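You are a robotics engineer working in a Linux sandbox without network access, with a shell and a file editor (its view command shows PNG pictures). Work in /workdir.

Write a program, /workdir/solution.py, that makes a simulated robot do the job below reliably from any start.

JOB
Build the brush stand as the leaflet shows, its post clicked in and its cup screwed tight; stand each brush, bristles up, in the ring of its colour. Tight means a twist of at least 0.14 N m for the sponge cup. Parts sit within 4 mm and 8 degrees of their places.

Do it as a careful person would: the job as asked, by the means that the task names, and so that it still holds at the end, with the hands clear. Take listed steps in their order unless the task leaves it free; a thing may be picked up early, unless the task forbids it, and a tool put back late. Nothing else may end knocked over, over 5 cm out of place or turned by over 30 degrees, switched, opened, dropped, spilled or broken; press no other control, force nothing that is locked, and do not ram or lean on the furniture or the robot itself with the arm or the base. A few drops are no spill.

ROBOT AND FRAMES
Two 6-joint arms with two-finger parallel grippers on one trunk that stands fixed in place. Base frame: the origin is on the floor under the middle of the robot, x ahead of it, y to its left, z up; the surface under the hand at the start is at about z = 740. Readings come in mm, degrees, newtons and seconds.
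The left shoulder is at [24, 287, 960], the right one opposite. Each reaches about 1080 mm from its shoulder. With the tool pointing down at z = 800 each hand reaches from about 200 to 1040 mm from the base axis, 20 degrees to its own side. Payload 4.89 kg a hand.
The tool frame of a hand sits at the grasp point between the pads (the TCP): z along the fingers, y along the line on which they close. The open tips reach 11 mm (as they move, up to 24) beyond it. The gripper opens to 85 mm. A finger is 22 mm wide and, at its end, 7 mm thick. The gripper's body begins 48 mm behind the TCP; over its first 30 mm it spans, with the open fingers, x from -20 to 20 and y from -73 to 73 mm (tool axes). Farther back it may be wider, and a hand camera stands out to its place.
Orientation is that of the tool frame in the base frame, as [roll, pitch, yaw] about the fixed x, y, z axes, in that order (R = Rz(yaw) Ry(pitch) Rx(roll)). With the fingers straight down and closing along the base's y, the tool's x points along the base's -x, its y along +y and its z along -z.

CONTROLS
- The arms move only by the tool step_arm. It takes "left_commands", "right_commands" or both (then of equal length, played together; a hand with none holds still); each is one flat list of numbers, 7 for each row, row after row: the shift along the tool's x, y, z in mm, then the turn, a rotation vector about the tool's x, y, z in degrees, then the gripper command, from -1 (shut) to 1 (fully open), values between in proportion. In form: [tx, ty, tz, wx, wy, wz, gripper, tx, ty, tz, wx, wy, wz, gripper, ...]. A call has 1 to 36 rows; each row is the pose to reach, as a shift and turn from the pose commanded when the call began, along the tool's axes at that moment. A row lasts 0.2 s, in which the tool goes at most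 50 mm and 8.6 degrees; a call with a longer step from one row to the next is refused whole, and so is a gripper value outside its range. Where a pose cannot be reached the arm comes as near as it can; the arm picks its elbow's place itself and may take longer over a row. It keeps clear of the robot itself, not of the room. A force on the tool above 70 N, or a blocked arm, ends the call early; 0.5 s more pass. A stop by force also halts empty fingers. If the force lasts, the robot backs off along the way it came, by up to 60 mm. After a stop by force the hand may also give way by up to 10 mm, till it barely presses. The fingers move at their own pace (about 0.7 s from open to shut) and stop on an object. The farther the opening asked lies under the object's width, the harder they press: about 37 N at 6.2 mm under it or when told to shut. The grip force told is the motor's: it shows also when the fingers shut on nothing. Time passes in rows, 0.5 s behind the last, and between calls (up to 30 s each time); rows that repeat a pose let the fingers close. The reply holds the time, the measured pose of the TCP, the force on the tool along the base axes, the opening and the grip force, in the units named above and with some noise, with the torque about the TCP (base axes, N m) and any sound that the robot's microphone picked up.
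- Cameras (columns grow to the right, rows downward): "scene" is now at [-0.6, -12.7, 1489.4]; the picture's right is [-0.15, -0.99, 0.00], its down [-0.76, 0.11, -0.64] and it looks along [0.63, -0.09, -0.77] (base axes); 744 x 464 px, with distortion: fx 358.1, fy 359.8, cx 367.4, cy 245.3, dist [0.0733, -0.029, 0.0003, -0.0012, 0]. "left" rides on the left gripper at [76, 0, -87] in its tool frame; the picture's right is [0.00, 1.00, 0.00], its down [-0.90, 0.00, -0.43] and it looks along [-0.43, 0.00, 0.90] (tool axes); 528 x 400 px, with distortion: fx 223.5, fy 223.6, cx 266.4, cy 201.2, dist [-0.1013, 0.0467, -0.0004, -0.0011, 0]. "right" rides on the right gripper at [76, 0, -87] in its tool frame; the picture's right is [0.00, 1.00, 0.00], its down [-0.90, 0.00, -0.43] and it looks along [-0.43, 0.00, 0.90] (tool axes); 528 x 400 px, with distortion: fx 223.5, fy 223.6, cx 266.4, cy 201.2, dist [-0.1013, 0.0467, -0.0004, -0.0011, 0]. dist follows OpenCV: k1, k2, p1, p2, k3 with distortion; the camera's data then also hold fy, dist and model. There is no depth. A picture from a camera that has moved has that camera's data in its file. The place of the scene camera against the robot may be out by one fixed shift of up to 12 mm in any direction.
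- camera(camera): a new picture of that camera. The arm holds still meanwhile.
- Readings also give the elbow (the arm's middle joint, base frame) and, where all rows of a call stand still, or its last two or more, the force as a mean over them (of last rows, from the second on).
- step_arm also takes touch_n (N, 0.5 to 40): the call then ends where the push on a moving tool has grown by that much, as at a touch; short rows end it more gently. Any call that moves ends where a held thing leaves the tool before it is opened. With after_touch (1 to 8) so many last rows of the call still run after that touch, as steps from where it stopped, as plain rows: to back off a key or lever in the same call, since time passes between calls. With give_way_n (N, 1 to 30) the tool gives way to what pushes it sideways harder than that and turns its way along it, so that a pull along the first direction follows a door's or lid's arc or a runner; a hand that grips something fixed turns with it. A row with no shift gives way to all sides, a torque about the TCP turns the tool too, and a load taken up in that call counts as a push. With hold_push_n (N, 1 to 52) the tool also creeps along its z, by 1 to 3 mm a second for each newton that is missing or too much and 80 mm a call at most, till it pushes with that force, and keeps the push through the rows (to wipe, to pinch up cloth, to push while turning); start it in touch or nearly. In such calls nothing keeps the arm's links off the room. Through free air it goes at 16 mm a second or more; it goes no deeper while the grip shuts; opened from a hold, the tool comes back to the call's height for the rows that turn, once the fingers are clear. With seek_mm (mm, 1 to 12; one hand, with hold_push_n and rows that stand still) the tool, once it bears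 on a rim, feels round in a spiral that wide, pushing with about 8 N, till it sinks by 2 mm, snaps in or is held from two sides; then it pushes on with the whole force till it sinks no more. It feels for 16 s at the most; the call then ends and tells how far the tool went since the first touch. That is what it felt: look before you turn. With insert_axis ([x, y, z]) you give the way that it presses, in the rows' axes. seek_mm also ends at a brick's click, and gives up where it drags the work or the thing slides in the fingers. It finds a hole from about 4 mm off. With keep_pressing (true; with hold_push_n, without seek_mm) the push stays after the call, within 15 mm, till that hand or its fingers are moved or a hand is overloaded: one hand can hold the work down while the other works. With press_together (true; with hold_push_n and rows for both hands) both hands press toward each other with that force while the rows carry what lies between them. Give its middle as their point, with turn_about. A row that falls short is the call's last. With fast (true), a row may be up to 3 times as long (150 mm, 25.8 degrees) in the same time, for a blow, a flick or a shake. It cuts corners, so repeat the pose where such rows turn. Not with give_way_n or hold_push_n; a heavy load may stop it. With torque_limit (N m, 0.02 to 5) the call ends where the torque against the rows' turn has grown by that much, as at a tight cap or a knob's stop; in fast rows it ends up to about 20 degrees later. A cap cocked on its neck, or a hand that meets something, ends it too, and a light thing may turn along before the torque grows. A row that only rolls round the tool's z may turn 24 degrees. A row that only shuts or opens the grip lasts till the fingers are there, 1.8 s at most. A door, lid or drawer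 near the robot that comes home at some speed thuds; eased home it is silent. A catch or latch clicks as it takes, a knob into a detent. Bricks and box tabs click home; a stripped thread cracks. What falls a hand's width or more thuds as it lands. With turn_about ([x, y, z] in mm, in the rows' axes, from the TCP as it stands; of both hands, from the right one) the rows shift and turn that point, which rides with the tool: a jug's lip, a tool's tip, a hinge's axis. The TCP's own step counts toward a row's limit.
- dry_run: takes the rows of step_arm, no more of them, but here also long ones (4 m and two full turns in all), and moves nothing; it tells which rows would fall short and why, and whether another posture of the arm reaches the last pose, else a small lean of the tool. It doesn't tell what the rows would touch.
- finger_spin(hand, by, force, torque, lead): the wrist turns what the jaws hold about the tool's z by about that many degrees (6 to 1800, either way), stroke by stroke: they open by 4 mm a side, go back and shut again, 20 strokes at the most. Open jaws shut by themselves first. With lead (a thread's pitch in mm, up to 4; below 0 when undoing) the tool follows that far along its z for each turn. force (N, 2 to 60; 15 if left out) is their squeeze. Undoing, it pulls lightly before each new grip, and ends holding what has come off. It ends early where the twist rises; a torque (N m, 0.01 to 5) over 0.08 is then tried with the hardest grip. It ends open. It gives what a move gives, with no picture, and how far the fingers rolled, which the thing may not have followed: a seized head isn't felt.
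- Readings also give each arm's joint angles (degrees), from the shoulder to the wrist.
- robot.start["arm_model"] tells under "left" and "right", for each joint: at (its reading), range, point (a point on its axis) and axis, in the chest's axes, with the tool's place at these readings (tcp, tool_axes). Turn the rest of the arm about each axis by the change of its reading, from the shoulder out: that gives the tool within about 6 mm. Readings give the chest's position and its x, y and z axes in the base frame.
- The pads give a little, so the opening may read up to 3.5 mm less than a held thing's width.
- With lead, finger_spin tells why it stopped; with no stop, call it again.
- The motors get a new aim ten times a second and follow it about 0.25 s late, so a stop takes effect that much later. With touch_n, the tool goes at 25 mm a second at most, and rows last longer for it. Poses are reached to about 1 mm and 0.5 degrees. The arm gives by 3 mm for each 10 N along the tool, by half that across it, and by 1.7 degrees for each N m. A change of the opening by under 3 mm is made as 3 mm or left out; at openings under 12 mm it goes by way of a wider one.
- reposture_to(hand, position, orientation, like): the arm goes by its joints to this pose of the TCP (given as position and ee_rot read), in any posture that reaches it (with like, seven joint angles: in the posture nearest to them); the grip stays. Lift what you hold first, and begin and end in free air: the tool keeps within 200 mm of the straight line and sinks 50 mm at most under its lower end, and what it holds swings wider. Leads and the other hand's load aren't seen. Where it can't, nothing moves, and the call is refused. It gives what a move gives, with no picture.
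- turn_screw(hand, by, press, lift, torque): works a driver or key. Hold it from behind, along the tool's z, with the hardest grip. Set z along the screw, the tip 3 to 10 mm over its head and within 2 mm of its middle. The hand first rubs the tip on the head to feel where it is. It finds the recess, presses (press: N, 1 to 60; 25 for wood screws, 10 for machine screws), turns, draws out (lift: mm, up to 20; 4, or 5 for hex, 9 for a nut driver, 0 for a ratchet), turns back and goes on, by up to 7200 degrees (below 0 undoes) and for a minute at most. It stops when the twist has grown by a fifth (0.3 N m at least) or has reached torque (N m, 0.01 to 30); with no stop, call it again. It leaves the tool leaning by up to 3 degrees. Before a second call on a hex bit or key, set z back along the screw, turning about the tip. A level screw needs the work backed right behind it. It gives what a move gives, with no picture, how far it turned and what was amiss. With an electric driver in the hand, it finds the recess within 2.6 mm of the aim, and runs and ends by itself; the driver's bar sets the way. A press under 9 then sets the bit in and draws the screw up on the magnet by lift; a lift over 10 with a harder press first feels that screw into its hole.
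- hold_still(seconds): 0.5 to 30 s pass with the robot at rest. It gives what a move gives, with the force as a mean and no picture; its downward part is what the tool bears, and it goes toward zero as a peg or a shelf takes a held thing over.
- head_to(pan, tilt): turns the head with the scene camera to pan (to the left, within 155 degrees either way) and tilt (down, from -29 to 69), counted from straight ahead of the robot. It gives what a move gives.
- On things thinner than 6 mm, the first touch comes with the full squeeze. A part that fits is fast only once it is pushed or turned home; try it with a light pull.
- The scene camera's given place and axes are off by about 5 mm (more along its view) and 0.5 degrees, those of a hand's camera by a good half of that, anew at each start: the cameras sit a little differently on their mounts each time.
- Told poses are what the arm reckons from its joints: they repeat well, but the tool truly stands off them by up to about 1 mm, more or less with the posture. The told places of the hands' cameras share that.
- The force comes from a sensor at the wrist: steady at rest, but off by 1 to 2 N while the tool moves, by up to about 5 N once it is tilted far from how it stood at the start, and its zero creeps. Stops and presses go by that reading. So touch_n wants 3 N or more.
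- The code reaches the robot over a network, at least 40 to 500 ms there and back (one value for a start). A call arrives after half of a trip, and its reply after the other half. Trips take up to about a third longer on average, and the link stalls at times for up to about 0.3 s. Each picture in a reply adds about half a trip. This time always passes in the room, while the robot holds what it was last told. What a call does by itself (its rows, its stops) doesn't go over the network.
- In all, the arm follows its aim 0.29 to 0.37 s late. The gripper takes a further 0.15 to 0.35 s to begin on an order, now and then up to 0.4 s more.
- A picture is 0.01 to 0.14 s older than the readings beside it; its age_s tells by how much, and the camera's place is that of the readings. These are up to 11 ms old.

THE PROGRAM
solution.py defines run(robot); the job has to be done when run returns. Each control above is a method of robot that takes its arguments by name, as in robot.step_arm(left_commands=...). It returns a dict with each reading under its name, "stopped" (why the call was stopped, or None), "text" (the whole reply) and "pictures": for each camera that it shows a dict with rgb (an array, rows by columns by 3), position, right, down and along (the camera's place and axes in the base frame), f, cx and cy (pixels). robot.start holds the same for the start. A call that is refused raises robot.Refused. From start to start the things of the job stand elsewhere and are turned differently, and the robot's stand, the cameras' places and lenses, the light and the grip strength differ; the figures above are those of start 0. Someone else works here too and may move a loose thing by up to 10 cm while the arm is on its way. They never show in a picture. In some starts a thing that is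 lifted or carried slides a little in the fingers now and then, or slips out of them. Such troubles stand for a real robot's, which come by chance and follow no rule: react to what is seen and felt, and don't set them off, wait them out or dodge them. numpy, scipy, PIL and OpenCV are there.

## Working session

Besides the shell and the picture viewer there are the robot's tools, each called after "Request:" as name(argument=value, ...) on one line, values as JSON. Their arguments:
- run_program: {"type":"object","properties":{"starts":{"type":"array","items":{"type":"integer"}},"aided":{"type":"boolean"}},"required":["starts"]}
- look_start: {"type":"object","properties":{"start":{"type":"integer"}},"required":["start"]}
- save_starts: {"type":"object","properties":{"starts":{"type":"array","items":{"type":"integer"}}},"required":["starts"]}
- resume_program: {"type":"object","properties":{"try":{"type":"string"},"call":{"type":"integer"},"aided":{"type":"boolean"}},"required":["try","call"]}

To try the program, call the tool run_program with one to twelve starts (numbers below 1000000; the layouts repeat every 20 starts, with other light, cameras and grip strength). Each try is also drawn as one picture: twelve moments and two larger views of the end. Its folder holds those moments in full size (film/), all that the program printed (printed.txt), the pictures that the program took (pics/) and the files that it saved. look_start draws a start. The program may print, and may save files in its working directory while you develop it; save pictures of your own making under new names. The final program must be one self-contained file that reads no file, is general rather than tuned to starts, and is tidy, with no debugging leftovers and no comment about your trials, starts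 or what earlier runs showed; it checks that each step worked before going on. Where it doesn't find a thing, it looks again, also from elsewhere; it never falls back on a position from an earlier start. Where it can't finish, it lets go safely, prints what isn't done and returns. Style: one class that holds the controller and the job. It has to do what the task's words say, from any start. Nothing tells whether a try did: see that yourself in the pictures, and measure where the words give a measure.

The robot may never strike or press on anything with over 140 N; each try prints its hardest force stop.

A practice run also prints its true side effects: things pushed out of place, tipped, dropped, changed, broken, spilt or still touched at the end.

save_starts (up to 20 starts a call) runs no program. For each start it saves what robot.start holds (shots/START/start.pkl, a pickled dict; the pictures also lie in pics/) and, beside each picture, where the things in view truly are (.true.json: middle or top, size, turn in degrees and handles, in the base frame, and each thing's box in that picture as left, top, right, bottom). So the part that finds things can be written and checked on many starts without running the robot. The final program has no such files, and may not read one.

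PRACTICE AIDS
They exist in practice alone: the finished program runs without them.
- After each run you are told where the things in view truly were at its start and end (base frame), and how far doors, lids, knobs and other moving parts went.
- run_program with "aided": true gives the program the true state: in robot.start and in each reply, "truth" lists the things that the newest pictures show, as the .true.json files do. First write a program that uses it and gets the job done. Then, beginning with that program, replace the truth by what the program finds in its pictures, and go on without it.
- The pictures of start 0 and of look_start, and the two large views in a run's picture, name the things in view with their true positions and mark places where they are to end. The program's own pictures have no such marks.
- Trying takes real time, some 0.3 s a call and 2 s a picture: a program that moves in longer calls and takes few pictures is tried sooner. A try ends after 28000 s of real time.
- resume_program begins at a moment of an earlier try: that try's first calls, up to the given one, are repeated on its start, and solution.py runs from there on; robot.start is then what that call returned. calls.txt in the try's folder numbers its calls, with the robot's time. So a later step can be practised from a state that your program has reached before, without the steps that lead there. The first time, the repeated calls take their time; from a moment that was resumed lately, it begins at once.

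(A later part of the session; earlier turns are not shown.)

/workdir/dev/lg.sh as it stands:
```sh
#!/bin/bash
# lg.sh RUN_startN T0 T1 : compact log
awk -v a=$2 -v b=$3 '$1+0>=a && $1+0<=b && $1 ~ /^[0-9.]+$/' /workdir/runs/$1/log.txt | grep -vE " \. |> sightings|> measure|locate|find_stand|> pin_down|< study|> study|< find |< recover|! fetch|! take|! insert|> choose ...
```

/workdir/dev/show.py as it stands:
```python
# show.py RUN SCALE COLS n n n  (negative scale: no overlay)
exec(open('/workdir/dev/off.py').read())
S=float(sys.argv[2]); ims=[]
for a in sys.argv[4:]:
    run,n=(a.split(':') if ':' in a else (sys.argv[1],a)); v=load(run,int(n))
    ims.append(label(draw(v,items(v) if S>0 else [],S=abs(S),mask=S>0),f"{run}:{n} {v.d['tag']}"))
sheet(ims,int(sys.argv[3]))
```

Request:
run_program(starts=[180,181,182,183,185,187,189,191,204,210,213,215], aided=true)

```text
start 180: the program ran to its end; ended at 1043 s after 753 calls; force stops 0; side effects: none; picture: runs/027_start180/film.png
truly, at the start (base frame, mm): black sleeve middle [475.0, 265.0, 774.0], turned -143.0 degrees; guide disc middle [630.0, 183.0, 766.0], turned -90.0 degrees; gold sleeve middle [521.0, 113.0, 776.0], turned -90.0 degrees; blending egg middle [463.0, 113.0, 783.0], turned -90.0 degrees; pink powder brush middle [649.0, -292.0, 832.0], turned -86.0 degrees; teal crease brush middle [496.0, -242.0, 820.0], turned -86.0 degrees; red blush brush middle [570.0, -237.0, 828.0], turned -86.0 degrees; yellow shadow brush middle [504.0, -362.0, 818.0], turned -86.0 degrees; purple buffing brush middle [579.0, -357.0, 826.0], turned -86.0 degrees; green brow brush middle [575.0, -297.0, 816.0], turned -86.0 degrees; blue contour brush middle [654.0, -352.0, 828.0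], turned -86.0 degrees; orange smudge brush middle [500.0, -302.0, 816.0], turned -86.0 degrees; white highlight brush middle [645.0, -232.0, 830.0], turned -86.0 degrees; gold post middle [525.0, 261.0, 805.0], turned -90.0 degrees; sponge cup middle [495.0, 178.0, 769.0], turned -90.0 degrees; parts board middle [578.0, 183.0, 748.0], turned -90.0 degrees
truly, at the end (base frame, mm): guide disc middle [576.0, -50.0, 808.0], turned -90.0 degrees; gold sleeve middle [572.0, -51.0, 838.0], turned -90.0 degrees; blending egg middle [571.0, -50.0, 905.0], turned -106.0 degrees; pink powder brush middle [649.0, -292.0, 832.0], turned -86.0 degrees; teal crease brush middle [496.0, -242.0, 820.0], turned -86.0 degrees; red blush brush middle [570.0, -237.0, 828.0], turned -86.0 degrees; yellow shadow brush middle [504.0, -362.0, 818.0], turned -86.0 degrees; purple buffing brush middle [579.0, -357.0, 826.0], turned -86.0 degrees; green brow brush middle [575.0, -297.0, 816.0], turned -86.0 degrees; blue contour brush middle [654.0, -352.0, 828.0], turned -86.0 degrees; orange smudge brush middle [500.0, -302.0, 816.0], turned -86.0 degrees; white highlight brush middle [645.0, -232.0, 830.0], turned -86.0 degrees; sponge cup middle [572.0, -50.0, 872.0], turned -131.0 degrees; marble foot middle [576.0, -50.0, 751.0], turned -90.0 degrees; brush stand leaflet middle [840.0, -38.0, 873.0], turned -88.0 degrees; brush block middle [574.0, -297.0, 758.0], turned -86.0 degrees
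Trouble: the black sleeve left the fingers.
Trouble: the disc left the fingers.
Trouble: the disc left the fingers.
Trouble: the disc was not found.
END parts done 6
real 823 cpu 145

start 181: the program ran to its end; ended at 794 s after 560 calls; force stops 0; side effects: none; picture: runs/027_start181/film.png
truly, at the start (base frame, mm): black sleeve middle [446.0, 270.0, 774.0], turned 137.0 degrees; guide disc middle [634.0, 233.0, 766.0], turned -91.0 degrees; gold sleeve middle [495.0, 239.0, 776.0], turned 170.0 degrees; blending egg middle [466.0, 167.0, 783.0], turned -91.0 degrees; pink powder brush middle [619.0, -222.0, 832.0], turned -85.0 degrees; teal crease brush middle [465.0, -175.0, 820.0], turned -85.0 degrees; red blush brush middle [540.0, -169.0, 828.0], turned -85.0 degrees; yellow shadow brush middle [475.0, -295.0, 818.0], turned -85.0 degrees; purple buffing brush middle [550.0, -288.0, 826.0], turned -85.0 degrees; green brow brush middle [545.0, -229.0, 816.0], turned -85.0 degrees; blue contour brush middle [624.0, -282.0, 828.0], turned -85.0 degrees; orange smudge brush middle [470.0, -235.0, 816.0], turned -85.0 degrees; white highlight brush middle [614.0, -163.0, 830.0], turned -85.0 degrees; gold post middle [531.0, 313.0, 805.0], turned -91.0 degrees; sponge cup middle [440.0, 365.0, 758.0], turned 44.0 degrees; brush block middle [544.0, -229.0, 758.0], turned -85.0 degrees
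truly, at the end (base frame, mm): guide disc middle [576.0, 0.0, 808.0], turned -90.0 degrees; gold sleeve middle [572.0, -1.0, 838.0], turned 126.0 degrees; blending egg middle [562.0, 5.0, 904.0], turned -48.0 degrees; pink powder brush middle [619.0, -222.0, 832.0], turned -85.0 degrees; teal crease brush middle [465.0, -175.0, 820.0], turned -85.0 degrees; red blush brush middle [540.0, -169.0, 828.0], turned -85.0 degrees; yellow shadow brush middle [475.0, -295.0, 818.0], turned -85.0 degrees; purple buffing brush middle [550.0, -288.0, 826.0], turned -85.0 degrees; green brow brush middle [545.0, -229.0, 816.0], turned -85.0 degrees; blue contour brush middle [624.0, -282.0, 828.0], turned -85.0 degrees; orange smudge brush middle [470.0, -235.0, 816.0], turned -85.0 degrees; white highlight brush middle [614.0, -163.0, 830.0], turned -85.0 degrees; sponge cup middle [572.0, 0.0, 872.0], turned -62.0 degrees; marble foot middle [576.0, 0.0, 751.0], turned -90.0 degrees; parts board middle [582.0, 234.0, 748.0], turned -91.0 degrees; brush block middle [544.0, -229.0, 758.0], turned -85.0 degrees
Trouble: the black sleeve left the fingers.
Trouble: the cup left the fingers.
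Trouble: the egg left the fingers.
END parts done 6
real 592 cpu 70

start 182: the program ran to its end; ended at 693 s after 465 calls; force stops 0; side effects: none; picture: runs/027_start182/film.png
truly, at the start (base frame, mm): black sleeve middle [416.0, 342.0, 774.0], turned -166.0 degrees; guide disc middle [586.0, 260.0, 766.0], turned -88.0 degrees; gold sleeve middle [397.0, 244.0, 776.0], turned 68.0 degrees; blending egg middle [420.0, 185.0, 783.0], turned -88.0 degrees; pink powder brush middle [590.0, -223.0, 832.0], turned -87.0 degrees; teal crease brush middle [437.0, -171.0, 820.0], turned -87.0 degrees; red blush brush middle [512.0, -167.0, 828.0], turned -87.0 degrees; yellow shadow brush middle [444.0, -291.0, 818.0], turned -87.0 degrees; purple buffing brush middle [519.0, -287.0, 826.0], turned -87.0 degrees; green brow brush middle [515.0, -227.0, 816.0], turned -87.0 degrees; blue contour brush middle [594.0, -282.0, 828.0], turned -87.0 degrees; orange smudge brush middle [440.0, -231.0, 816.0], turned -87.0 degrees; white highlight brush middle [587.0, -163.0, 830.0], turned -87.0 degrees; gold post middle [479.0, 335.0, 805.0], turned -88.0 degrees; sponge cup middle [451.0, 251.0, 769.0], turned -88.0 degrees; brush block middle [515.0, -227.0, 758.0], turned -87.0 degrees
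truly, at the end (base frame, mm): guide disc middle [526.0, 0.0, 808.0], turned -90.0 degrees; gold sleeve middle [522.0, 0.0, 838.0], turned 69.0 degrees; blending egg middle [523.0, -1.0, 905.0], turned 98.0 degrees; pink powder brush middle [590.0, -223.0, 832.0], turned -87.0 degrees; teal crease brush middle [437.0, -171.0, 820.0], turned -87.0 degrees; red blush brush middle [512.0, -167.0, 828.0], turned -87.0 degrees; yellow shadow brush middle [444.0, -291.0, 818.0], turned -87.0 degrees; purple buffing brush middle [519.0, -287.0, 826.0], turned -87.0 degrees; green brow brush middle [515.0, -227.0, 816.0], turned -87.0 degrees; blue contour brush middle [594.0, -282.0, 828.0], turned -87.0 degrees; orange smudge brush middle [440.0, -231.0, 816.0], turned -87.0 degrees; white highlight brush middle [587.0, -163.0, 830.0], turned -87.0 degrees; sponge cup middle [522.0, 0.0, 872.0], turned -128.0 degrees; marble foot middle [526.0, 0.0, 751.0], turned -90.0 degrees; parts board middle [534.0, 258.0, 748.0], turned -88.0 degrees; brush block middle [515.0, -227.0, 758.0], turned -87.0 degrees
Trouble: the black sleeve left the fingers.
Trouble: the egg left the fingers.
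END parts done 6
real 541 cpu 57

start 183: the program ran to its end; ended at 1504 s after 1226 calls; force stops 0; side effects: tidy cup is still touched; picture: runs/027_start183/film.png
truly, at the start (base frame, mm): black sleeve middle [582.0, 180.0, 774.0], turned -113.0 degrees; guide disc middle [739.0, 257.0, 766.0], turned -99.0 degrees; gold sleeve middle [809.0, 112.0, 776.0], turned 133.0 degrees; blending egg middle [561.0, 120.0, 783.0], turned -90.0 degrees; pink powder brush middle [732.0, -304.0, 832.0], turned -89.0 degrees; teal crease brush middle [581.0, -246.0, 820.0], turned -89.0 degrees; red blush brush middle [656.0, -245.0, 828.0], turned -89.0 degrees; yellow shadow brush middle [583.0, -366.0, 818.0], turned -89.0 degrees; purple buffing brush middle [658.0, -365.0, 826.0], turned -89.0 degrees; green brow brush middle [657.0, -305.0, 816.0], turned -89.0 degrees; blue contour brush middle [733.0, -364.0, 828.0], turned -89.0 degrees; orange smudge brush middle [582.0, -306.0, 816.0], turned -89.0 degrees; white highlight brush middle [731.0, -244.0, 830.0], turned -89.0 degrees; gold post middle [623.0, 268.0, 805.0], turned -90.0 degrees; sponge cup middle [686.0, 119.0, 769.0], turned 69.0 degrees; brush block middle [657.0, -306.0, 758.0], turned -89.0 degrees
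truly, at the end (base frame, mm): black sleeve middle [735.0, 146.0, 774.0], turned -143.0 degrees; guide disc middle [739.0, 257.0, 766.0], turned -99.0 degrees; gold sleeve middle [809.0, 112.0, 776.0], turned 133.0 degrees; blending egg middle [561.0, 120.0, 783.0], turned -90.0 degrees; gold post middle [630.0, 157.0, 763.0], turned 15.0 degrees; sponge cup middle [676.0, 145.0, 769.0], turned -1.0 degrees; parts board middle [676.0, 190.0, 748.0], turned -90.0 degrees; marble foot middle [676.0, -50.0, 751.0], turned -90.0 degrees; brush stand leaflet middle [946.0, -50.0, 873.0], turned -90.0 degrees
Trouble: the post left the fingers.
Trouble: there is no free way to take the post.
Trouble: there is no free way to take the post.
Trouble: there is no free way to take the post.
Trouble: there is no free way to take the post.
END time 0
real 1032 cpu 184

start 185: the program ran to its end; ended at 1501 s after 1052 calls; force stops 0; side effects: none; picture: runs/027_start185/film.png
truly, at the start (base frame, mm): black sleeve middle [437.0, 69.0, 774.0], turned 94.0 degrees; guide disc middle [593.0, 247.0, 766.0], turned -14.0 degrees; gold sleeve middle [397.0, 218.0, 776.0], turned -23.0 degrees; blending egg middle [495.0, 58.0, 783.0], turned -53.0 degrees; pink powder brush middle [590.0, -348.0, 832.0], turned -95.0 degrees; teal crease brush middle [445.0, -276.0, 820.0], turned -95.0 degrees; red blush brush middle [520.0, -282.0, 828.0], turned -95.0 degrees; yellow shadow brush middle [435.0, -396.0, 818.0], turned -95.0 degrees; purple buffing brush middle [510.0, -402.0, 826.0], turned -95.0 degrees; green brow brush middle [515.0, -342.0, 816.0], turned -95.0 degrees; blue contour brush middle [585.0, -408.0, 828.0], turned -95.0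 degrees; orange smudge brush middle [440.0, -336.0, 816.0], turned -95.0 degrees; white highlight brush middle [595.0, -289.0, 830.0], turned -95.0 degrees; gold post middle [455.0, 206.0, 805.0], turned -81.0 degrees; sponge cup middle [439.0, 119.0, 769.0], turned -81.0 degrees; brush block middle [515.0, -343.0, 758.0], turned -95.0 degrees
truly, at the end (base frame, mm): guide disc middle [526.0, -100.0, 808.0], turned -90.0 degrees; gold sleeve middle [523.0, -100.0, 838.0], turned -37.0 degrees; pink powder brush middle [590.0, -348.0, 832.0], turned -95.0 degrees; teal crease brush middle [445.0, -276.0, 820.0], turned -95.0 degrees; red blush brush middle [520.0, -282.0, 828.0], turned -95.0 degrees; yellow shadow brush middle [435.0, -396.0, 818.0], turned -95.0 degrees; purple buffing brush middle [510.0, -402.0, 826.0], turned -95.0 degrees; green brow brush middle [515.0, -342.0, 816.0], turned -95.0 degrees; blue contour brush middle [585.0, -408.0, 828.0], turned -95.0 degrees; orange smudge brush middle [440.0, -336.0, 816.0], turned -95.0 degrees; white highlight brush middle [595.0, -289.0, 830.0], turned -95.0 degrees; sponge cup middle [522.0, -100.0, 872.0], turned 121.0 degrees; parts board middle [520.0, 138.0, 748.0], turned -81.0 degrees; purple pyjama shorts middle [560.0, -961.0, 773.0], its own corners (two of the hem, then the upper outer ends) [[509.0, -952.0, 741.0], [516.0, -1072.0, 741.0], [624.0, -1084.0, 745.0], [650.0, -935.0, 743.0]], the middle of its top edge [579.0, -1039.0, 741.0], 18% lying open; brush block middle [515.0, -343.0, 758.0], turned -95.0 degrees; marble foot middle [526.0, -100.0, 751.0], turned -90.0 degrees
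Trouble: the disc left the fingers.
Trouble: the egg was not found.
Trouble: the egg was not found.
Trouble: the egg was not found.
END time 5
real 1060 cpu 162

start 187: the program ran to its end; ended at 903 s after 681 calls; force stops 0; side effects: none; picture: runs/027_start187/film.png
truly, at the start (base frame, mm): black sleeve middle [486.0, 382.0, 774.0], turned -45.0 degrees; guide disc middle [674.0, 319.0, 766.0], turned -81.0 degrees; gold sleeve middle [578.0, 233.0, 776.0], turned -81.0 degrees; blending egg middle [520.0, 224.0, 783.0], turned -81.0 degrees; pink powder brush middle [693.0, -213.0, 832.0], turned -104.0 degrees; teal crease brush middle [561.0, -119.0, 820.0], turned -104.0 degrees; red blush brush middle [634.0, -137.0, 828.0], turned -104.0 degrees; yellow shadow brush middle [533.0, -236.0, 818.0], turned -104.0 degrees; purple buffing brush middle [606.0, -254.0, 826.0], turned -104.0 degrees; green brow brush middle [620.0, -196.0, 816.0], turned -104.0 degrees; blue contour brush middle [679.0, -272.0, 828.0], turned -104.0 degrees; orange smudge brush middle [547.0, -178.0, 816.0], turned -104.0 degrees; white highlight brush middle [707.0, -155.0, 830.0], turned -104.0 degrees; gold post middle [558.0, 380.0, 805.0], turned -81.0 degrees; sponge cup middle [488.0, 315.0, 769.0], turned 125.0 degrees; brush block middle [620.0, -196.0, 758.0], turned -104.0 degrees
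truly, at the end (base frame, mm): guide disc middle [625.0, 50.0, 808.0], turned -90.0 degrees; gold sleeve middle [621.0, 50.0, 838.0], turned -29.0 degrees; blending egg middle [620.0, 49.0, 905.0], turned -82.0 degrees; pink powder brush middle [693.0, -213.0, 832.0], turned -104.0 degrees; teal crease brush middle [561.0, -119.0, 820.0], turned -104.0 degrees; red blush brush middle [634.0, -137.0, 828.0], turned -104.0 degrees; yellow shadow brush middle [533.0, -236.0, 818.0], turned -104.0 degrees; purple buffing brush middle [606.0, -254.0, 826.0], turned -104.0 degrees; green brow brush middle [620.0, -196.0, 816.0], turned -104.0 degrees; blue contour brush middle [679.0, -272.0, 828.0], turned -104.0 degrees; orange smudge brush middle [547.0, -178.0, 816.0], turned -104.0 degrees; white highlight brush middle [707.0, -155.0, 830.0], turned -104.0 degrees; sponge cup middle [622.0, 50.0, 872.0], turned 115.0 degrees; marble foot middle [626.0, 50.0, 751.0], turned -90.0 degrees; brush stand leaflet middle [895.0, 56.0, 873.0], turned -92.0 degrees; brush block middle [620.0, -196.0, 758.0], turned -104.0 degrees
Trouble: the black sleeve left the fingers.
Trouble: the gold sleeve left the fingers.
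END parts done 6
real 647 cpu 72

start 189: the program ran to its end; ended at 1262 s after 698 calls; force stops 0; side effects: none; picture: runs/027_start189/film.png
truly, at the start (base frame, mm): black sleeve middle [414.0, 255.0, 774.0], turned 85.0 degrees; guide disc middle [589.0, 195.0, 766.0], turned -88.0 degrees; gold sleeve middle [369.0, 232.0, 754.0], turned 81.0 degrees; blending egg middle [424.0, 120.0, 783.0], turned -88.0 degrees; pink powder brush middle [563.0, -288.0, 832.0], turned -90.0 degrees; teal crease brush middle [414.0, -227.0, 820.0], turned -90.0 degrees; red blush brush middle [489.0, -228.0, 828.0], turned -90.0 degrees; yellow shadow brush middle [413.0, -347.0, 818.0], turned -90.0 degrees; purple buffing brush middle [488.0, -348.0, 826.0], turned -90.0 degrees; green brow brush middle [488.0, -288.0, 816.0], turned -90.0 degrees; blue contour brush middle [563.0, -348.0, 828.0], turned -90.0 degrees; orange smudge brush middle [413.0, -287.0, 816.0], turned -90.0 degrees; white highlight brush middle [564.0, -228.0, 830.0], turned -90.0 degrees; gold post middle [481.0, 270.0, 805.0], turned -88.0 degrees; sponge cup middle [454.0, 186.0, 769.0], turned -88.0 degrees; parts board middle [537.0, 194.0, 748.0], turned -88.0 degrees
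truly, at the end (base frame, mm): guide disc middle [526.0, -50.0, 808.0], turned -90.0 degrees; gold sleeve middle [522.0, -50.0, 838.0], turned -18.0 degrees; blending egg middle [523.0, -48.0, 905.0], turned -88.0 degrees; pink powder brush middle [563.0, -288.0, 832.0], turned -90.0 degrees; teal crease brush middle [414.0, -227.0, 820.0], turned -90.0 degrees; red blush brush middle [489.0, -228.0, 828.0], turned -90.0 degrees; yellow shadow brush middle [413.0, -347.0, 818.0], turned -90.0 degrees; purple buffing brush middle [488.0, -348.0, 826.0], turned -90.0 degrees; green brow brush middle [488.0, -288.0, 816.0], turned -90.0 degrees; blue contour brush middle [563.0, -348.0, 828.0], turned -90.0 degrees; orange smudge brush middle [413.0, -287.0, 816.0], turned -90.0 degrees; white highlight brush middle [564.0, -228.0, 830.0], turned -90.0 degrees; sponge cup middle [522.0, -50.0, 872.0], turned 102.0 degrees; marble foot middle [526.0, -50.0, 751.0], turned -90.0 degrees; brush stand leaflet middle [796.0, -50.0, 873.0], turned -90.0 degrees; brush block middle [488.0, -288.0, 758.0], turned -90.0 degrees
Trouble: the post left the fingers.
Trouble: the cup left the fingers.
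END parts done 6
real 787 cpu 118

start 191: the program ran to its end; ended at 1501 s after 1064 calls; force stops 0; side effects: none; picture: runs/027_start191/film.png
truly, at the start (base frame, mm): black sleeve middle [609.0, 214.0, 774.0], turned -95.0 degrees; guide disc middle [728.0, 190.0, 766.0], turned -90.0 degrees; gold sleeve middle [586.0, 116.0, 776.0], turned 122.0 degrees; blending egg middle [553.0, 172.0, 783.0], turned 71.0 degrees; pink powder brush middle [717.0, -303.0, 832.0], turned -89.0 degrees; teal crease brush middle [566.0, -245.0, 820.0], turned -89.0 degrees; red blush brush middle [641.0, -244.0, 828.0], turned -89.0 degrees; yellow shadow brush middle [568.0, -365.0, 818.0], turned -89.0 degrees; purple buffing brush middle [643.0, -364.0, 826.0], turned -89.0 degrees; green brow brush middle [642.0, -304.0, 816.0], turned -89.0 degrees; blue contour brush middle [718.0, -363.0, 828.0], turned -89.0 degrees; orange smudge brush middle [567.0, -305.0, 816.0], turned -89.0 degrees; white highlight brush middle [716.0, -243.0, 830.0], turned -89.0 degrees; gold post middle [623.0, 268.0, 805.0], turned -90.0 degrees; sponge cup middle [551.0, 291.0, 769.0], turned 58.0 degrees; brush block middle [642.0, -304.0, 758.0], turned -89.0 degrees
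truly, at the end (base frame, mm): black sleeve middle [671.0, -49.0, 780.0], turned -128.0 degrees; guide disc middle [694.0, 24.0, 804.0], turned -82.0 degrees; gold sleeve middle [586.0, 116.0, 776.0], turned 123.0 degrees; blending egg middle [553.0, 172.0, 783.0], turned 71.0 degrees; pink powder brush middle [717.0, -303.0, 832.0], turned -89.0 degrees; teal crease brush middle [566.0, -245.0, 820.0], turned -89.0 degrees; red blush brush middle [641.0, -244.0, 828.0], turned -89.0 degrees; yellow shadow brush middle [568.0, -365.0, 818.0], turned -89.0 degrees; purple buffing brush middle [643.0, -364.0, 826.0], turned -89.0 degrees; green brow brush middle [642.0, -304.0, 816.0], turned -89.0 degrees; blue contour brush middle [718.0, -363.0, 828.0], turned -89.0 degrees; orange smudge brush middle [567.0, -305.0, 816.0], turned -89.0 degrees; white highlight brush middle [716.0, -243.0, 830.0], turned -89.0 degrees; gold post middle [671.0, -50.0, 807.0], turned -90.0 degrees; sponge cup middle [551.0, 291.0, 769.0], turned 58.0 degrees; marble foot middle [675.0, -50.0, 751.0], turned -90.0 degrees
Trouble: the disc left the fingers.
Trouble: the disc was not found.
Trouble: the disc was not found.
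Trouble: the disc was not found.
Trouble: the disc was not found.
Trouble: the disc was not found.
END time 2
real 1059 cpu 285

start 204: the program ran to its end; ended at 719 s after 476 calls; force stops 0; side effects: none; picture: runs/027_start204/film.png
truly, at the start (base frame, mm): black sleeve middle [612.0, 217.0, 774.0], turned -96.0 degrees; guide disc middle [729.0, 198.0, 766.0], turned -87.0 degrees; gold sleeve middle [624.0, 122.0, 776.0], turned -87.0 degrees; blending egg middle [547.0, 183.0, 783.0], turned -72.0 degrees; pink powder brush middle [740.0, -276.0, 832.0], turned -92.0 degrees; teal crease brush middle [591.0, -212.0, 820.0], turned -92.0 degrees; red blush brush middle [666.0, -214.0, 828.0], turned -92.0 degrees; yellow shadow brush middle [588.0, -332.0, 818.0], turned -92.0 degrees; purple buffing brush middle [663.0, -334.0, 826.0], turned -92.0 degrees; green brow brush middle [665.0, -274.0, 816.0], turned -92.0 degrees; blue contour brush middle [738.0, -336.0, 828.0], turned -92.0 degrees; orange smudge brush middle [590.0, -272.0, 816.0], turned -92.0 degrees; white highlight brush middle [741.0, -216.0, 830.0], turned -92.0 degrees; gold post middle [621.0, 270.0, 805.0], turned -87.0 degrees; sponge cup middle [533.0, 316.0, 758.0], turned -165.0 degrees; brush block middle [664.0, -274.0, 758.0], turned -92.0 degrees
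truly, at the end (base frame, mm): guide disc middle [676.0, -50.0, 808.0], turned -90.0 degrees; gold sleeve middle [672.0, -50.0, 838.0], turned -103.0 degrees; blending egg middle [672.0, -51.0, 905.0], turned -176.0 degrees; pink powder brush middle [740.0, -276.0, 832.0], turned -92.0 degrees; teal crease brush middle [591.0, -212.0, 820.0], turned -92.0 degrees; red blush brush middle [666.0, -214.0, 828.0], turned -92.0 degrees; yellow shadow brush middle [588.0, -332.0, 818.0], turned -92.0 degrees; purple buffing brush middle [663.0, -334.0, 826.0], turned -92.0 degrees; green brow brush middle [665.0, -274.0, 816.0], turned -92.0 degrees; blue contour brush middle [738.0, -336.0, 828.0], turned -92.0 degrees; orange smudge brush middle [590.0, -272.0, 816.0], turned -92.0 degrees; white highlight brush middle [741.0, -216.0, 830.0], turned -92.0 degrees; sponge cup middle [672.0, -50.0, 872.0], turned 62.0 degrees; marble foot middle [676.0, -50.0, 751.0], turned -90.0 degrees; parts board middle [677.0, 195.0, 748.0], turned -87.0 degrees; brush block middle [664.0, -274.0, 758.0], turned -92.0 degrees
Trouble: the disc left the fingers.
Trouble: the egg left the fingers.
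END parts done 6
real 578 cpu 70

start 210: the program ran to its end; ended at 819 s after 510 calls; force stops 0; side effects: none; picture: runs/027_start210/film.png
truly, at the start (base frame, mm): black sleeve middle [435.0, 218.0, 774.0], turned -16.0 degrees; guide disc middle [581.0, 162.0, 766.0], turned -89.0 degrees; gold sleeve middle [473.0, 90.0, 776.0], turned -89.0 degrees; blending egg middle [334.0, 98.0, 757.0], turned -94.0 degrees; pink powder brush middle [584.0, -343.0, 832.0], turned -96.0 degrees; teal crease brush middle [441.0, -268.0, 820.0], turned -96.0 degrees; red blush brush middle [515.0, -275.0, 828.0], turned -96.0 degrees; yellow shadow brush middle [428.0, -387.0, 818.0], turned -96.0 degrees; purple buffing brush middle [503.0, -395.0, 826.0], turned -96.0 degrees; green brow brush middle [509.0, -335.0, 816.0], turned -96.0 degrees; blue contour brush middle [577.0, -403.0, 828.0], turned -96.0 degrees; orange smudge brush middle [434.0, -327.0, 816.0], turned -96.0 degrees; white highlight brush middle [590.0, -283.0, 830.0], turned -96.0 degrees; gold post middle [474.0, 238.0, 805.0], turned -89.0 degrees; sponge cup middle [446.0, 155.0, 769.0], turned -89.0 degrees; parts board middle [529.0, 161.0, 748.0], turned -89.0 degrees
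truly, at the end (base frame, mm): guide disc middle [525.0, -99.0, 808.0], turned -90.0 degrees; gold sleeve middle [522.0, -99.0, 838.0], turned -89.0 degrees; blending egg middle [522.0, -98.0, 905.0], turned 121.0 degrees; pink powder brush middle [584.0, -343.0, 832.0], turned -96.0 degrees; teal crease brush middle [441.0, -268.0, 820.0], turned -96.0 degrees; red blush brush middle [515.0, -275.0, 828.0], turned -96.0 degrees; yellow shadow brush middle [428.0, -387.0, 818.0], turned -96.0 degrees; purple buffing brush middle [503.0, -395.0, 826.0], turned -96.0 degrees; green brow brush middle [509.0, -335.0, 816.0], turned -96.0 degrees; blue contour brush middle [577.0, -403.0, 828.0], turned -96.0 degrees; orange smudge brush middle [434.0, -327.0, 816.0], turned -96.0 degrees; white highlight brush middle [590.0, -283.0, 830.0], turned -96.0 degrees; sponge cup middle [521.0, -99.0, 872.0], turned -119.0 degrees; marble foot middle [525.0, -99.0, 751.0], turned -90.0 degrees; brush stand leaflet middle [793.0, -98.0, 873.0], turned -93.0 degrees; brush block middle [509.0, -335.0, 758.0], turned -96.0 degrees
Trouble: the cup left the fingers.
Trouble: the egg left the fingers.
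END parts done 6
real 590 cpu 71

start 213: the program ran to its end; ended at 809 s after 615 calls; force stops 0; side effects: none; picture: runs/027_start213/film.png
truly, at the start (base frame, mm): black sleeve middle [483.0, 326.0, 754.0], turned 32.0 degrees; guide disc middle [678.0, 173.0, 766.0], turned -95.0 degrees; gold sleeve middle [564.0, 112.0, 776.0], turned -95.0 degrees; blending egg middle [506.0, 117.0, 783.0], turned -95.0 degrees; pink powder brush middle [668.0, -282.0, 832.0], turned -83.0 degrees; teal crease brush middle [512.0, -240.0, 820.0], turned -83.0 degrees; red blush brush middle [586.0, -231.0, 828.0], turned -83.0 degrees; yellow shadow brush middle [526.0, -359.0, 818.0], turned -83.0 degrees; purple buffing brush middle [601.0, -350.0, 826.0], turned -83.0 degrees; green brow brush middle [593.0, -291.0, 816.0], turned -83.0 degrees; blue contour brush middle [675.0, -341.0, 828.0], turned -83.0 degrees; orange smudge brush middle [519.0, -300.0, 816.0], turned -83.0 degrees; white highlight brush middle [661.0, -222.0, 830.0], turned -83.0 degrees; gold post middle [580.0, 260.0, 805.0], turned -95.0 degrees; sponge cup middle [543.0, 179.0, 769.0], turned -95.0 degrees; parts board middle [626.0, 178.0, 748.0], turned -95.0 degrees
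truly, at the end (base frame, mm): black sleeve middle [483.0, 326.0, 754.0], turned 32.0 degrees; guide disc middle [678.0, 173.0, 766.0], turned -95.0 degrees; gold sleeve middle [564.0, 112.0, 776.0], turned -95.0 degrees; blending egg middle [506.0, 117.0, 783.0], turned -95.0 degrees; pink powder brush middle [668.0, -282.0, 832.0], turned -83.0 degrees; teal crease brush middle [512.0, -240.0, 820.0], turned -83.0 degrees; red blush brush middle [586.0, -231.0, 828.0], turned -83.0 degrees; yellow shadow brush middle [526.0, -359.0, 818.0], turned -83.0 degrees; purple buffing brush middle [601.0, -350.0, 826.0], turned -83.0 degrees; green brow brush middle [593.0, -291.0, 816.0], turned -83.0 degrees; blue contour brush middle [675.0, -341.0, 828.0], turned -83.0 degrees; orange smudge brush middle [519.0, -300.0, 816.0], turned -83.0 degrees; white highlight brush middle [661.0, -222.0, 830.0], turned -83.0 degrees; gold post middle [613.0, -58.0, 769.0], turned 113.0 degrees; sponge cup middle [543.0, 179.0, 769.0], turned -95.0 degrees; purple pyjama shorts middle [660.0, -911.0, 773.0], its own corners (two of the hem, then the upper outer ends) [[609.0, -902.0, 741.0], [616.0, -1022.0, 741.0], [724.0, -1034.0, 745.0], [750.0, -885.0, 743.0]], the middle of its top edge [679.0, -989.0, 741.0], 18% lying open
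Trouble: the post left the fingers.
Trouble: there is no free way to take the post.
Trouble: there is no free way to take the post.
Trouble: there is no free way to take the post.
Trouble: there is no free way to take the post.
Trouble: there is no free way to take the post.
Trouble: there is no free way to take the post.
Trouble: there is no free way to take the post.
Trouble: there is no free way to take the post.
Trouble: there is no free way to take the post.
Stopped: the post could not be put in its place.
Not in place: post, black sleeve, disc, gold sleeve, cup, egg, purple, green, yellow, red, teal, pink, white, orange, blue.
real 630 cpu 121

start 215: the program ran to its end; ended at 700 s after 452 calls; force stops 0; side effects: none; picture: runs/027_start215/film.png
truly, at the start (base frame, mm): black sleeve middle [493.0, 282.0, 774.0], turned 111.0 degrees; guide disc middle [637.0, 208.0, 766.0], turned -87.0 degrees; gold sleeve middle [532.0, 132.0, 776.0], turned -87.0 degrees; blending egg middle [409.0, 137.0, 761.0], turned -79.0 degrees; pink powder brush middle [623.0, -277.0, 832.0], turned -88.0 degrees; teal crease brush middle [472.0, -221.0, 820.0], turned -88.0 degrees; red blush brush middle [547.0, -219.0, 828.0], turned -88.0 degrees; yellow shadow brush middle [475.0, -341.0, 818.0], turned -88.0 degrees; purple buffing brush middle [550.0, -339.0, 826.0], turned -88.0 degrees; green brow brush middle [548.0, -279.0, 816.0], turned -88.0 degrees; blue contour brush middle [625.0, -337.0, 828.0], turned -88.0 degrees; orange smudge brush middle [473.0, -281.0, 816.0], turned -88.0 degrees; white highlight brush middle [621.0, -217.0, 830.0], turned -88.0 degrees; gold post middle [528.0, 280.0, 805.0], turned -87.0 degrees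; sponge cup middle [458.0, 202.0, 769.0], turned 93.0 degrees; brush block middle [548.0, -279.0, 758.0], turned -88.0 degrees
truly, at the end (base frame, mm): guide disc middle [574.0, -49.0, 808.0], turned -90.0 degrees; gold sleeve middle [570.0, -48.0, 838.0], turned 116.0 degrees; blending egg middle [570.0, -49.0, 905.0], turned 72.0 degrees; pink powder brush middle [623.0, -277.0, 832.0], turned -88.0 degrees; teal crease brush middle [472.0, -221.0, 820.0], turned -88.0 degrees; red blush brush middle [547.0, -219.0, 828.0], turned -88.0 degrees; yellow shadow brush middle [475.0, -341.0, 818.0], turned -88.0 degrees; purple buffing brush middle [550.0, -339.0, 826.0], turned -88.0 degrees; green brow brush middle [548.0, -279.0, 816.0], turned -88.0 degrees; blue contour brush middle [625.0, -337.0, 828.0], turned -88.0 degrees; orange smudge brush middle [473.0, -281.0, 816.0], turned -88.0 degrees; white highlight brush middle [621.0, -217.0, 830.0], turned -88.0 degrees; sponge cup middle [570.0, -49.0, 872.0], turned 67.0 degrees; marble foot middle [574.0, -49.0, 751.0], turned -90.0 degrees; parts board middle [585.0, 205.0, 748.0], turned -87.0 degrees; brush block middle [548.0, -279.0, 758.0], turned -88.0 degrees
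Trouble: the black sleeve left the fingers.
Trouble: the gold sleeve left the fingers.
END parts done 6
real 555 cpu 58
```

```bash
cd /workdir; dev/lg.sh 027_start183 80 420 170 | head -60
```

```text
 84.6 DROP post tip at [626.5 247.7 807. ]
 86.4 ! install ('the post left the fingers')
 86.4 > recover left post False
v17 v18  113.4 > find_parts left
v19 v20 v21 v22  126.0 > search ['disc']
 126.0 [(1.29, [735, 257, 765], 0), (1.29, [735, 257, 765], 0)]
 126.0 < search []  disc [738.8 256. 764.9] yaw -9.1 tilt 0.7 | err [-0.2 -1. -1.1] yaw -9.0 tilt 0
 126.0 > search ['post', 'black sleeve', 'gold sleeve', 'cup', 'egg']
 126.0 [(0.56, [631, 156, 760], 89), (0.55, [630, 170, 760], 89)]
 126.0 [(0.8, [582, 179, 774], 0), (0.59, [581, 179, 770], 89)]
 126.0 [(0.6, [808, 112, 776], 0), (0.59, [816, 113, 770], 89), (0.55, [685, 121, 776], 0), (0.54, [690, 120, 770], 89), (0.31, [630, 195, 770], 89)]
 126.0 [(0.85, [686, 119, 770], 0), (0.85, [690, 118, 774], 69), (0.51, [810, 112, 770], 0), (0.49, [814, 112, 774], 69)]
 126.0 [(0.89, [561, 119, 783], 0), (0.78, [560, 113, 773], 114), (0.77, [561, 112, 775], 95), (0.75, [561, 114, 777], 77)]
 126.0 < search []  
 126.0 < find_parts 
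v23 v24 v25  146.3 [(0.61, [632, 170, 760], 89), (0.6, [631, 171, 760], 89)]
 146.3 < pin_down True  post [629.8 156. 762.7] yaw -0.0 tilt 89.7 | err [-0.2 -1. -0.3] yaw 71.0 tilt 90
 146.3 > install left post
v26 v27 v28  162.8 [(0.63, [631, 155, 760], 89), (0.6, [632, 169, 760], 89)]
 162.8 < pin_down True  post [629.6 155.7 763.3] yaw -179.8 tilt 90.2 | err [-0.4 -1.3 0.3] yaw 71.0 tilt 90
 162.8 > take left post
 162.8 []
 162.8 > set_aside left post
 162.8 []
 162.8 []
 162.8 []
 162.8 []
 162.8 []
 162.8 []
 162.8 > take left post
 162.8 < set_aside False  post [629.6 155.7 763.3] yaw -179.8 tilt 90.2 | err [-0.4 -1.3 0.3] yaw 71.0 tilt 90
 162.8 > make_room left post
v29 v30 v31  179.7 [(0.85, [582, 179, 774], 0), (0.54, [586, 180, 770], 89)]
 179.7 < pin_down True  black sleeve [581.9 179.4 774. ] yaw 0.3 tilt 0.0 | err [-0.1 -0.6 0. ] yaw -23.0 tilt 0
 179.7 > set_aside left black sleeve
 179.7 [((0.04), ([ 0., -0., 0.]), 51), ((0.02), ([-29.9, -0. , 0. ]), 51)]
 179.7 [((0.05), ([-30., -0., 0.]), 51), ((0.02), ([-29.9, -0. , 0. ]), 51)]
 179.7 > take left black sleeve
 179.7 [((0.05), ([30.3, -0. , 0. ]), 51), ((0.04), ([ 0., -0., 0.]), 51)]
v32  187.9 < measure True  black sleeve [582. 179.3 774. ] yaw 0.3 tilt 0.0 | err [-0. -0.7 0. ] yaw -23.0 tilt 0
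v33  190.7 < measure True  black sleeve [582. 179.3 774. ] yaw 0.3 tilt 0.0 | err [ 0. -0.7 0. ] yaw -23.0 tilt 0
v34  193.2 < measure True  black sleeve [582.1 179.4 774. ] yaw 0.3 tilt 0.0 | err [ 0.1 -0.6 0. ] yaw -23.0 tilt 0
 197.2 > put_down left
 206.7 > release left
 210.4 < release 
 210.4 < put_down 
 210.4 < set_aside True  black sleeve [735.3 145. 774. ] yaw -0.0 tilt 0.0 | err [ 0.3 -1. 0. ] yaw -53.0 tilt 0
 210.4 < make_room True  post [629.6 155.7 763.3] yaw -179.8 tilt 90.2 | err [-0.4 -1.3 0.3] yaw 107.0 tilt 90
v35 v36 v37  222.4 [(0.61, [632, 171, 760], 89), (0.6, [632, 171, 760], 89)]
 222.4 < pin_down True  post [629.8 155.9 763. ] yaw 0.1 tilt 90.0 | err [-0.2 -1.1 -0. ] yaw 107.0 tilt 90
 222.4 > take left post
 222.4 []
 222.4 > set_aside left post
 222.4 []
 222.4 []
 222.4 []
 222.4 []
 222.4 []
 222.4 []
 222.4 > take left post
```

```bash
cd /workdir && dev/lg.sh 027_start213 80 260 170 | head -30; echo; grep DROP runs/027_start185/log.txt runs/027_start181/log.txt runs/027_start191/log.txt; dev/lg.sh 027_start181 640 800 170 | tail -32
```

```text
v16  80.5 < measure True  post [579.6 259.8 804.5] yaw -4.6 tilt 0.0 | err [-0.4 -0.2 -0.5] yaw -5.0 tilt 0
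 84.8 > insert left post
 90.0 DROP post tip at [618.1 -27.9 807. ]
 91.7 ! install ('the post left the fingers')
 91.7 > recover left post False
v17 v18  120.4 > find_parts left
v19 v20 v21 v22  133.9 > search ['disc']
 133.9 [(1.29, [674, 174, 765], 0), (1.29, [674, 174, 765], 0)]
 133.9 < search []  disc [677.5 173.3 765.1] yaw -4.6 tilt 0.7 | err [-0.5 0.3 -0.9] yaw -5.0 tilt 0
 133.9 > search ['post', 'black sleeve', 'gold sleeve', 'cup', 'egg']
 133.9 [(0.42, [614, -59, 766], 89), (0.41, [614, -46, 766], 89)]
 133.9 [(0.76, [482, 326, 754], 89), (0.49, [484, 322, 758], 0), (0.31, [854, -117, 758], 0)]
 133.9 [(0.67, [563, 113, 776], 0), (0.56, [544, 183, 770], 89), (0.54, [536, 179, 776], 0), (0.47, [565, 109, 770], 89)]
 133.9 [(0.89, [542, 179, 770], 0), (0.75, [545, 178, 774], 69), (0.51, [568, 113, 774], 69), (0.49, [563, 112, 770], 0)]
 133.9 [(0.89, [505, 117, 783], 0), (0.78, [505, 110, 773], 114), (0.76, [505, 110, 775], 95), (0.74, [506, 112, 777], 77)]
 133.9 < search []  
 133.9 < find_parts 
v23 v24 v25  155.2 [(0.54, [615, -58, 766], 89), (0.46, [615, -44, 766], 89)]
 155.2 < pin_down True  post [614. -58.5 768.5] yaw -1.9 tilt 89.4 | err [ 1. -0.5 -0.5] yaw 203.0 tilt 90
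 155.2 > install left post
v26 v27 v28  172.5 [(0.55, [614, -58, 766], 89), (0.46, [616, -44, 766], 89)]
 172.5 < pin_down True  post [613. -58.1 768.3] yaw -1.7 tilt 89.4 | err [-0. -0.1 -0.7] yaw 203.0 tilt 90
 172.5 > take left post
 172.5 []
 172.5 > set_aside left post
 172.5 []
 172.5 []
 172.5 []
 172.5 []
 172.5 []

runs/027_start185/log.txt: 236.6    DROP disc tip at [557.3  72.4 892.5]
runs/027_start181/log.txt: 426.0    DROP cup tip at [573.4  58.7 892.5]
runs/027_start181/log.txt: 681.3    DROP egg tip at [539.1  49.4 911.1]
runs/027_start191/log.txt: 252.5    DROP disc tip at [684.9  10.5 892.5]
v93  671.6 < measure True  egg [464.8 166.9 783. ] yaw 1.2 tilt 0.0 | err [-1.2 -0.1 0. ] yaw -1.0 tilt 0
 676.6 > insert left egg
 681.3 DROP egg tip at [539.1 49.4 911.1]
 683.0 ! install ('the egg left the fingers')
 683.0 > recover left egg False
v94 v95  709.9 > find_parts left
v96 v97 v98 v99  721.6 > search ['egg']
 721.6 [(0.8, [529, -12, 823], 95), (0.8, [529, -12, 823], 95), (0.71, [528, -13, 822], 114), (0.66, [534, -9, 826], 77), (0.65, [534, -12, 822], 114), (0.56, [534, -5, 8
 721.6 < search []  egg [528.6 -11.5 823.2] yaw -137.8 tilt 95.0 | err [-0.4 0.5 1.2] yaw 189.0 tilt 98
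 721.6 < find_parts 
v100 v101 v102  737.3 [(0.76, [529, -11, 822], 114), (0.66, [532, -12, 826], 77), (0.66, [531, -11, 826], 77), (0.65, [529, -8, 823], 95), (0.62, [532, -15, 823], 95), (0
 737.3 < pin_down True  egg [529.3 -11.3 822.3] yaw -137.0 tilt 97.0 | err [0.3 0.7 0.3] yaw 189.0 tilt 98
 737.3 > install left egg
v103 v104 v105  751.7 [(0.65, [531, -7, 826], 77), (0.62, [533, -14, 823], 95), (0.62, [533, -14, 823], 95), (0.57, [532, -15, 826], 77), (0.55, [523, -15, 832], 0), (0.5
 751.7 < pin_down True  egg [529.4 -11.3 822.1] yaw -137.2 tilt 97.6 | err [0.4 0.7 0.1] yaw 189.0 tilt 98
 751.7 > take left egg
 751.7 [((0.6), ([-137.2, -62.6, 0. ]), 63), ((0.04), ([-30.2, 35. , -0. ]), 63)]
v106  766.1 < measure True  egg [529.9 -10.1 822.1] yaw -137.1 tilt 97.6 | err [0.9 1.9 0.1] yaw 189.0 tilt 98
v107  768.8 < measure True  egg [529.8 -10.3 822.1] yaw -136.6 tilt 97.6 | err [0.8 1.7 0.1] yaw 189.0 tilt 98
v108  771.2 < measure True  egg [529.7 -10.3 822.1] yaw -137.1 tilt 97.6 | err [0.7 1.7 0.1] yaw 189.0 tilt 98
 775.0 > insert left egg
v109  782.6 held [18. 0. 34.7] [-33. -0. -46.8] egg [573.5 -1.6 933.7] yaw -30.2 tilt 0.1 | err [ 2.5 -1.6 -5.3] yaw 46.0 tilt 35
 782.6 CORRECTED egg [ 0. -0. -4.5] turn 0.0 was err [ 2.5 -1.6 -0.8] yaw 46.0 tilt 35
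 782.6 < measure True  
 789.9 < insert 
 789.9 > release left
 793.5 < release 
v110  793.5 < measure True  
 793.5 > unseen left ['egg']
 793.5 score [('egg', 0.74)]
 793.5 < unseen [] 
 793.5 < install  egg [571.3 -0.1 904. ] yaw 0.0 tilt 0.0 | err [ 9.3 -5.1 -0. ] yaw 42.0 tilt 53
```

```bash
cd /workdir && python3 dev/show.py 027_start181 1 3 103 106 108 109 110 027_start191:36; awk '$1>768 && $1<795' runs/027_start181/log.txt | grep " \. " | cut -c1-170
```

```text
 768.8     . step l [504.9 -33.6 840.3] [-137.4  -62.5    0. ] F [ 1.1 -0.8 -2.4] g 62.9 0.1 {'touch_n': 5}  
 771.2     . step l [524.1 -15.8 826.4] [-137.   -62.4   -0.2] F [ 1.2 -0.7 -2.3] g 62.9 0.0 {'touch_n': 5}  
 773.1     . step l [524.  -15.9 826.5] [-137.   -62.4   -0.2] F [ 1.  -0.8 -2.2] g 28.3 8.8   
 775.0    . step l [524.2 -15.9 842.5] [-137.   -62.4   -0.2] F [ 1.5 -0.7 -3. ] g 28.3 8.8 {'touch_n': 6}  
 776.8    . step l [524.6 -15.7 945.2] [-136.3  -62.6    0.3] F [ 1.8 -0.4 -3.3] g 28.1 9.1   
 780.1    . step l [551.7  -5.5 945.8] [-70.1  -1.4   0. ] F [-0.4  0.2 -0.4] g 28.1 9.4   
 782.6    . step l [568.9   1.1 945.4] [-30.3  35.3   0. ] F [ 0.1 -0.6 -2.1] g 28.1 9.5   
 784.3    . step l [566.7   2.7 944.4] [-30.3  35.3   0. ] F [ 0.3 -0.4 -2.3] g 28.1 9.0   
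 787.8    . step l [566.6   2.5 932.6] [-30.3  35.3   0. ] F [ 0.1 -0.7 -1.9] g 28.1 9.5 {'touch_n': 3}  
 789.9    . step l [566.4   2.7 912.6] [-30.3  35.4   0. ] F [ 0.3 -0.4  0.2] g 28.1 9.6 {'touch_n': 4}  
 791.6    . step l [567.2   3.  912. ] [-30.3  35.4   0. ] F [ 0.2 -0.7 -2. ] g 63.1 0.1   
 793.5    . step l [534.7  21.6 964.9] [-30.3  35.4   0. ] F [ 0.3 -0.6 -2.4] g 63.1 0.0   
```

View /workdir/pics/a.png

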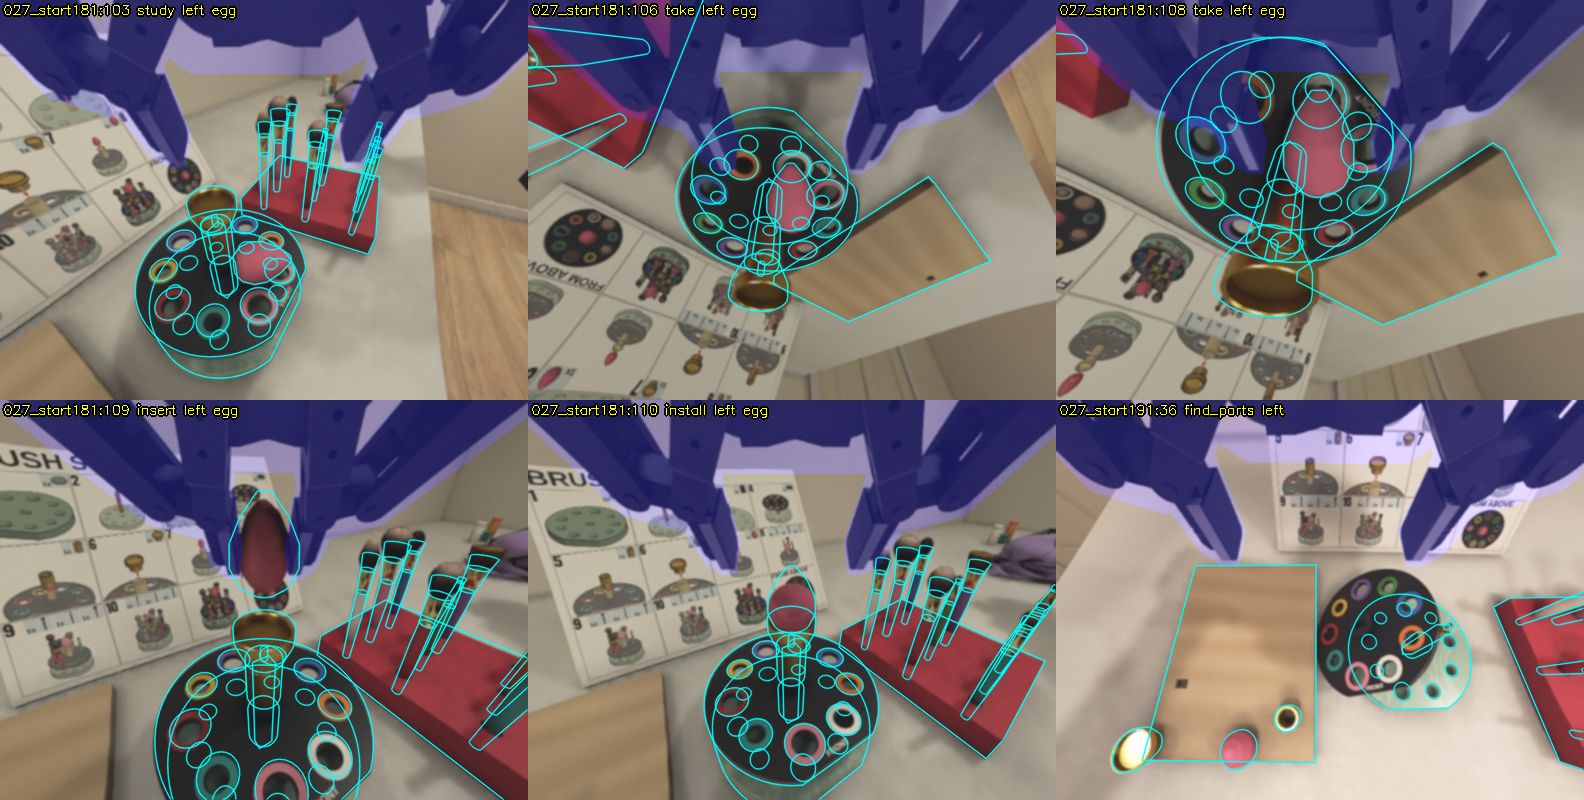

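```bash
cd /workdir && grep " \. step" runs/027_start183/log.txt | grep " l \[" | tail -4 | cut -c1-150;  grep " \. step" runs/027_start183/log.txt | grep " r \[" | tail -4 | cut -c1-150; ls runs/027_start183 runs/027_start183/film | head -40; tail -5 runs/027_start183/calls.txt | cut -c1-200; for r in 023_start137 023_start135 027_start210 027_start215 027_start182 027_start204 021_start130; do grep -E "held .* egg|< install  egg" runs/$r/log.txt | sed -e 's/  */ /g' | cut -c1-150 | sed "s/^/$r/"; done
```

```text
1319.0   . step l [ 589.8  444.8 1020.7] [-67.2  20.6   0.1] F [ 1.8 -0.2 -0.3] g 65.4 0.0   
1320.5   . step l [ 571.4  509.9 1021. ] [-84.8  25.   -0.2] F [ 2.2 -0.1 -1. ] g 65.4 0.0   
1321.9   . step l [ 571.3  510.9 1020.1] [-85.1  25.    0.3] F [ 2.1  0.  -1. ] g 65.4 0.0   
1323.4   . step l [ 571.4  510.8 1020. ] [-85.1  25.    0.3] F [ 2.2  0.  -1. ] g 85.1 0.1   
1495.7      . step r [674.8 145.3 804.7] [30.5 -0.   0. ] F [-0.1 -1.8 -1.5] g 40.7 26.9 {'touch_n': 6}  
1497.2       . step r [674.7 145.4 834.1] [30.5 -0.   0. ] F [-0.2 -1.5 -1.6] g 40.7 27.1   
1498.5       . step r [674.7 145.4 833.8] [30. -0.  0.] F [-0.1 -1.5 -1.6] g 40.7 26.8   
1504.3       . step r [675.1 144.9 789.1] [30. -0.  0.] F [-0.3 -1.9  0. ] g 40.7 27.0 {'touch_n': 3} stopped in row 26 (right hand): TOUCH 
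runs/027_start183:
calls.txt
end.pkl
film
film.png
log.txt
pics
printed.txt
solution.py
v

runs/027_start183/film:
00_0s.png
01_51s.png
02_86s.png
03_150s.png
04_238s.png
05_370s.png
06_518s.png
07_715s.png
08_883s.png
09_1091s.png
10_1275s.png
11_1504s.png
1222 1495.7 s step_arm
1223 1495.8 s dry_run
1224 1497.2 s step_arm
1225 1498.5 s step_arm
1226 1504.3 s step_arm
023_start137 531.6 held [17.2 -0. 26.2] [-40.5 -0. -40.5] egg [472.7 49. 940.4] yaw -30.2 tilt 0.3 | err [-0.3 1. 0.4] yaw 48.0 tilt 3
023_start135 459.4 held [18.1 0. 28.7] [-40.4 -0. -40.7] egg [572.6 -49.5 937.6] yaw -30.2 tilt 0.2 | err [-1.4 0.5 -1.4] yaw 161.0 tilt 2
027_start210 803.7 held [-0.6 0. 36. ] [ 0.1 -0. -57.3] egg [521.3 -98.9 938.9] yaw -15.2 tilt 0.4 | err [0.3 0.1 0.9] yaw 211.0 tilt 0
027_start215 686.0 held [18.4 0. 28.4] [-40.5 -0. -40.6] egg [570. -48.6 937.3] yaw -29.9 tilt 0.4 | err [ 0. 0.4 -1.7] yaw 162.0 tilt 2
027_start182 679.7 held [18.7 0. 27.5] [-40.5 -0. -40.6] egg [521.1 -1.2 937.7] yaw -29.5 tilt 0.4 | err [ 0.1 -0.2 -1.3] yaw 188.0 tilt 2
027_start204 705.0 held [20.9 0. 30. ] [-40.7 0. -40.3] egg [670.1 -48.9 935.8] yaw -29.9 tilt 0.2 | err [-0.9 0.1 -2.2] yaw -86.0 tilt 2
021_start130 473.4 held [23.4 -0. 22.5] [-52.1 0. -23.9] egg [ 522. -101.2 937.6] yaw -30.3 tilt 0.5 | err [-0. -0.2 0.6] yaw 140.0 tilt 1
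```

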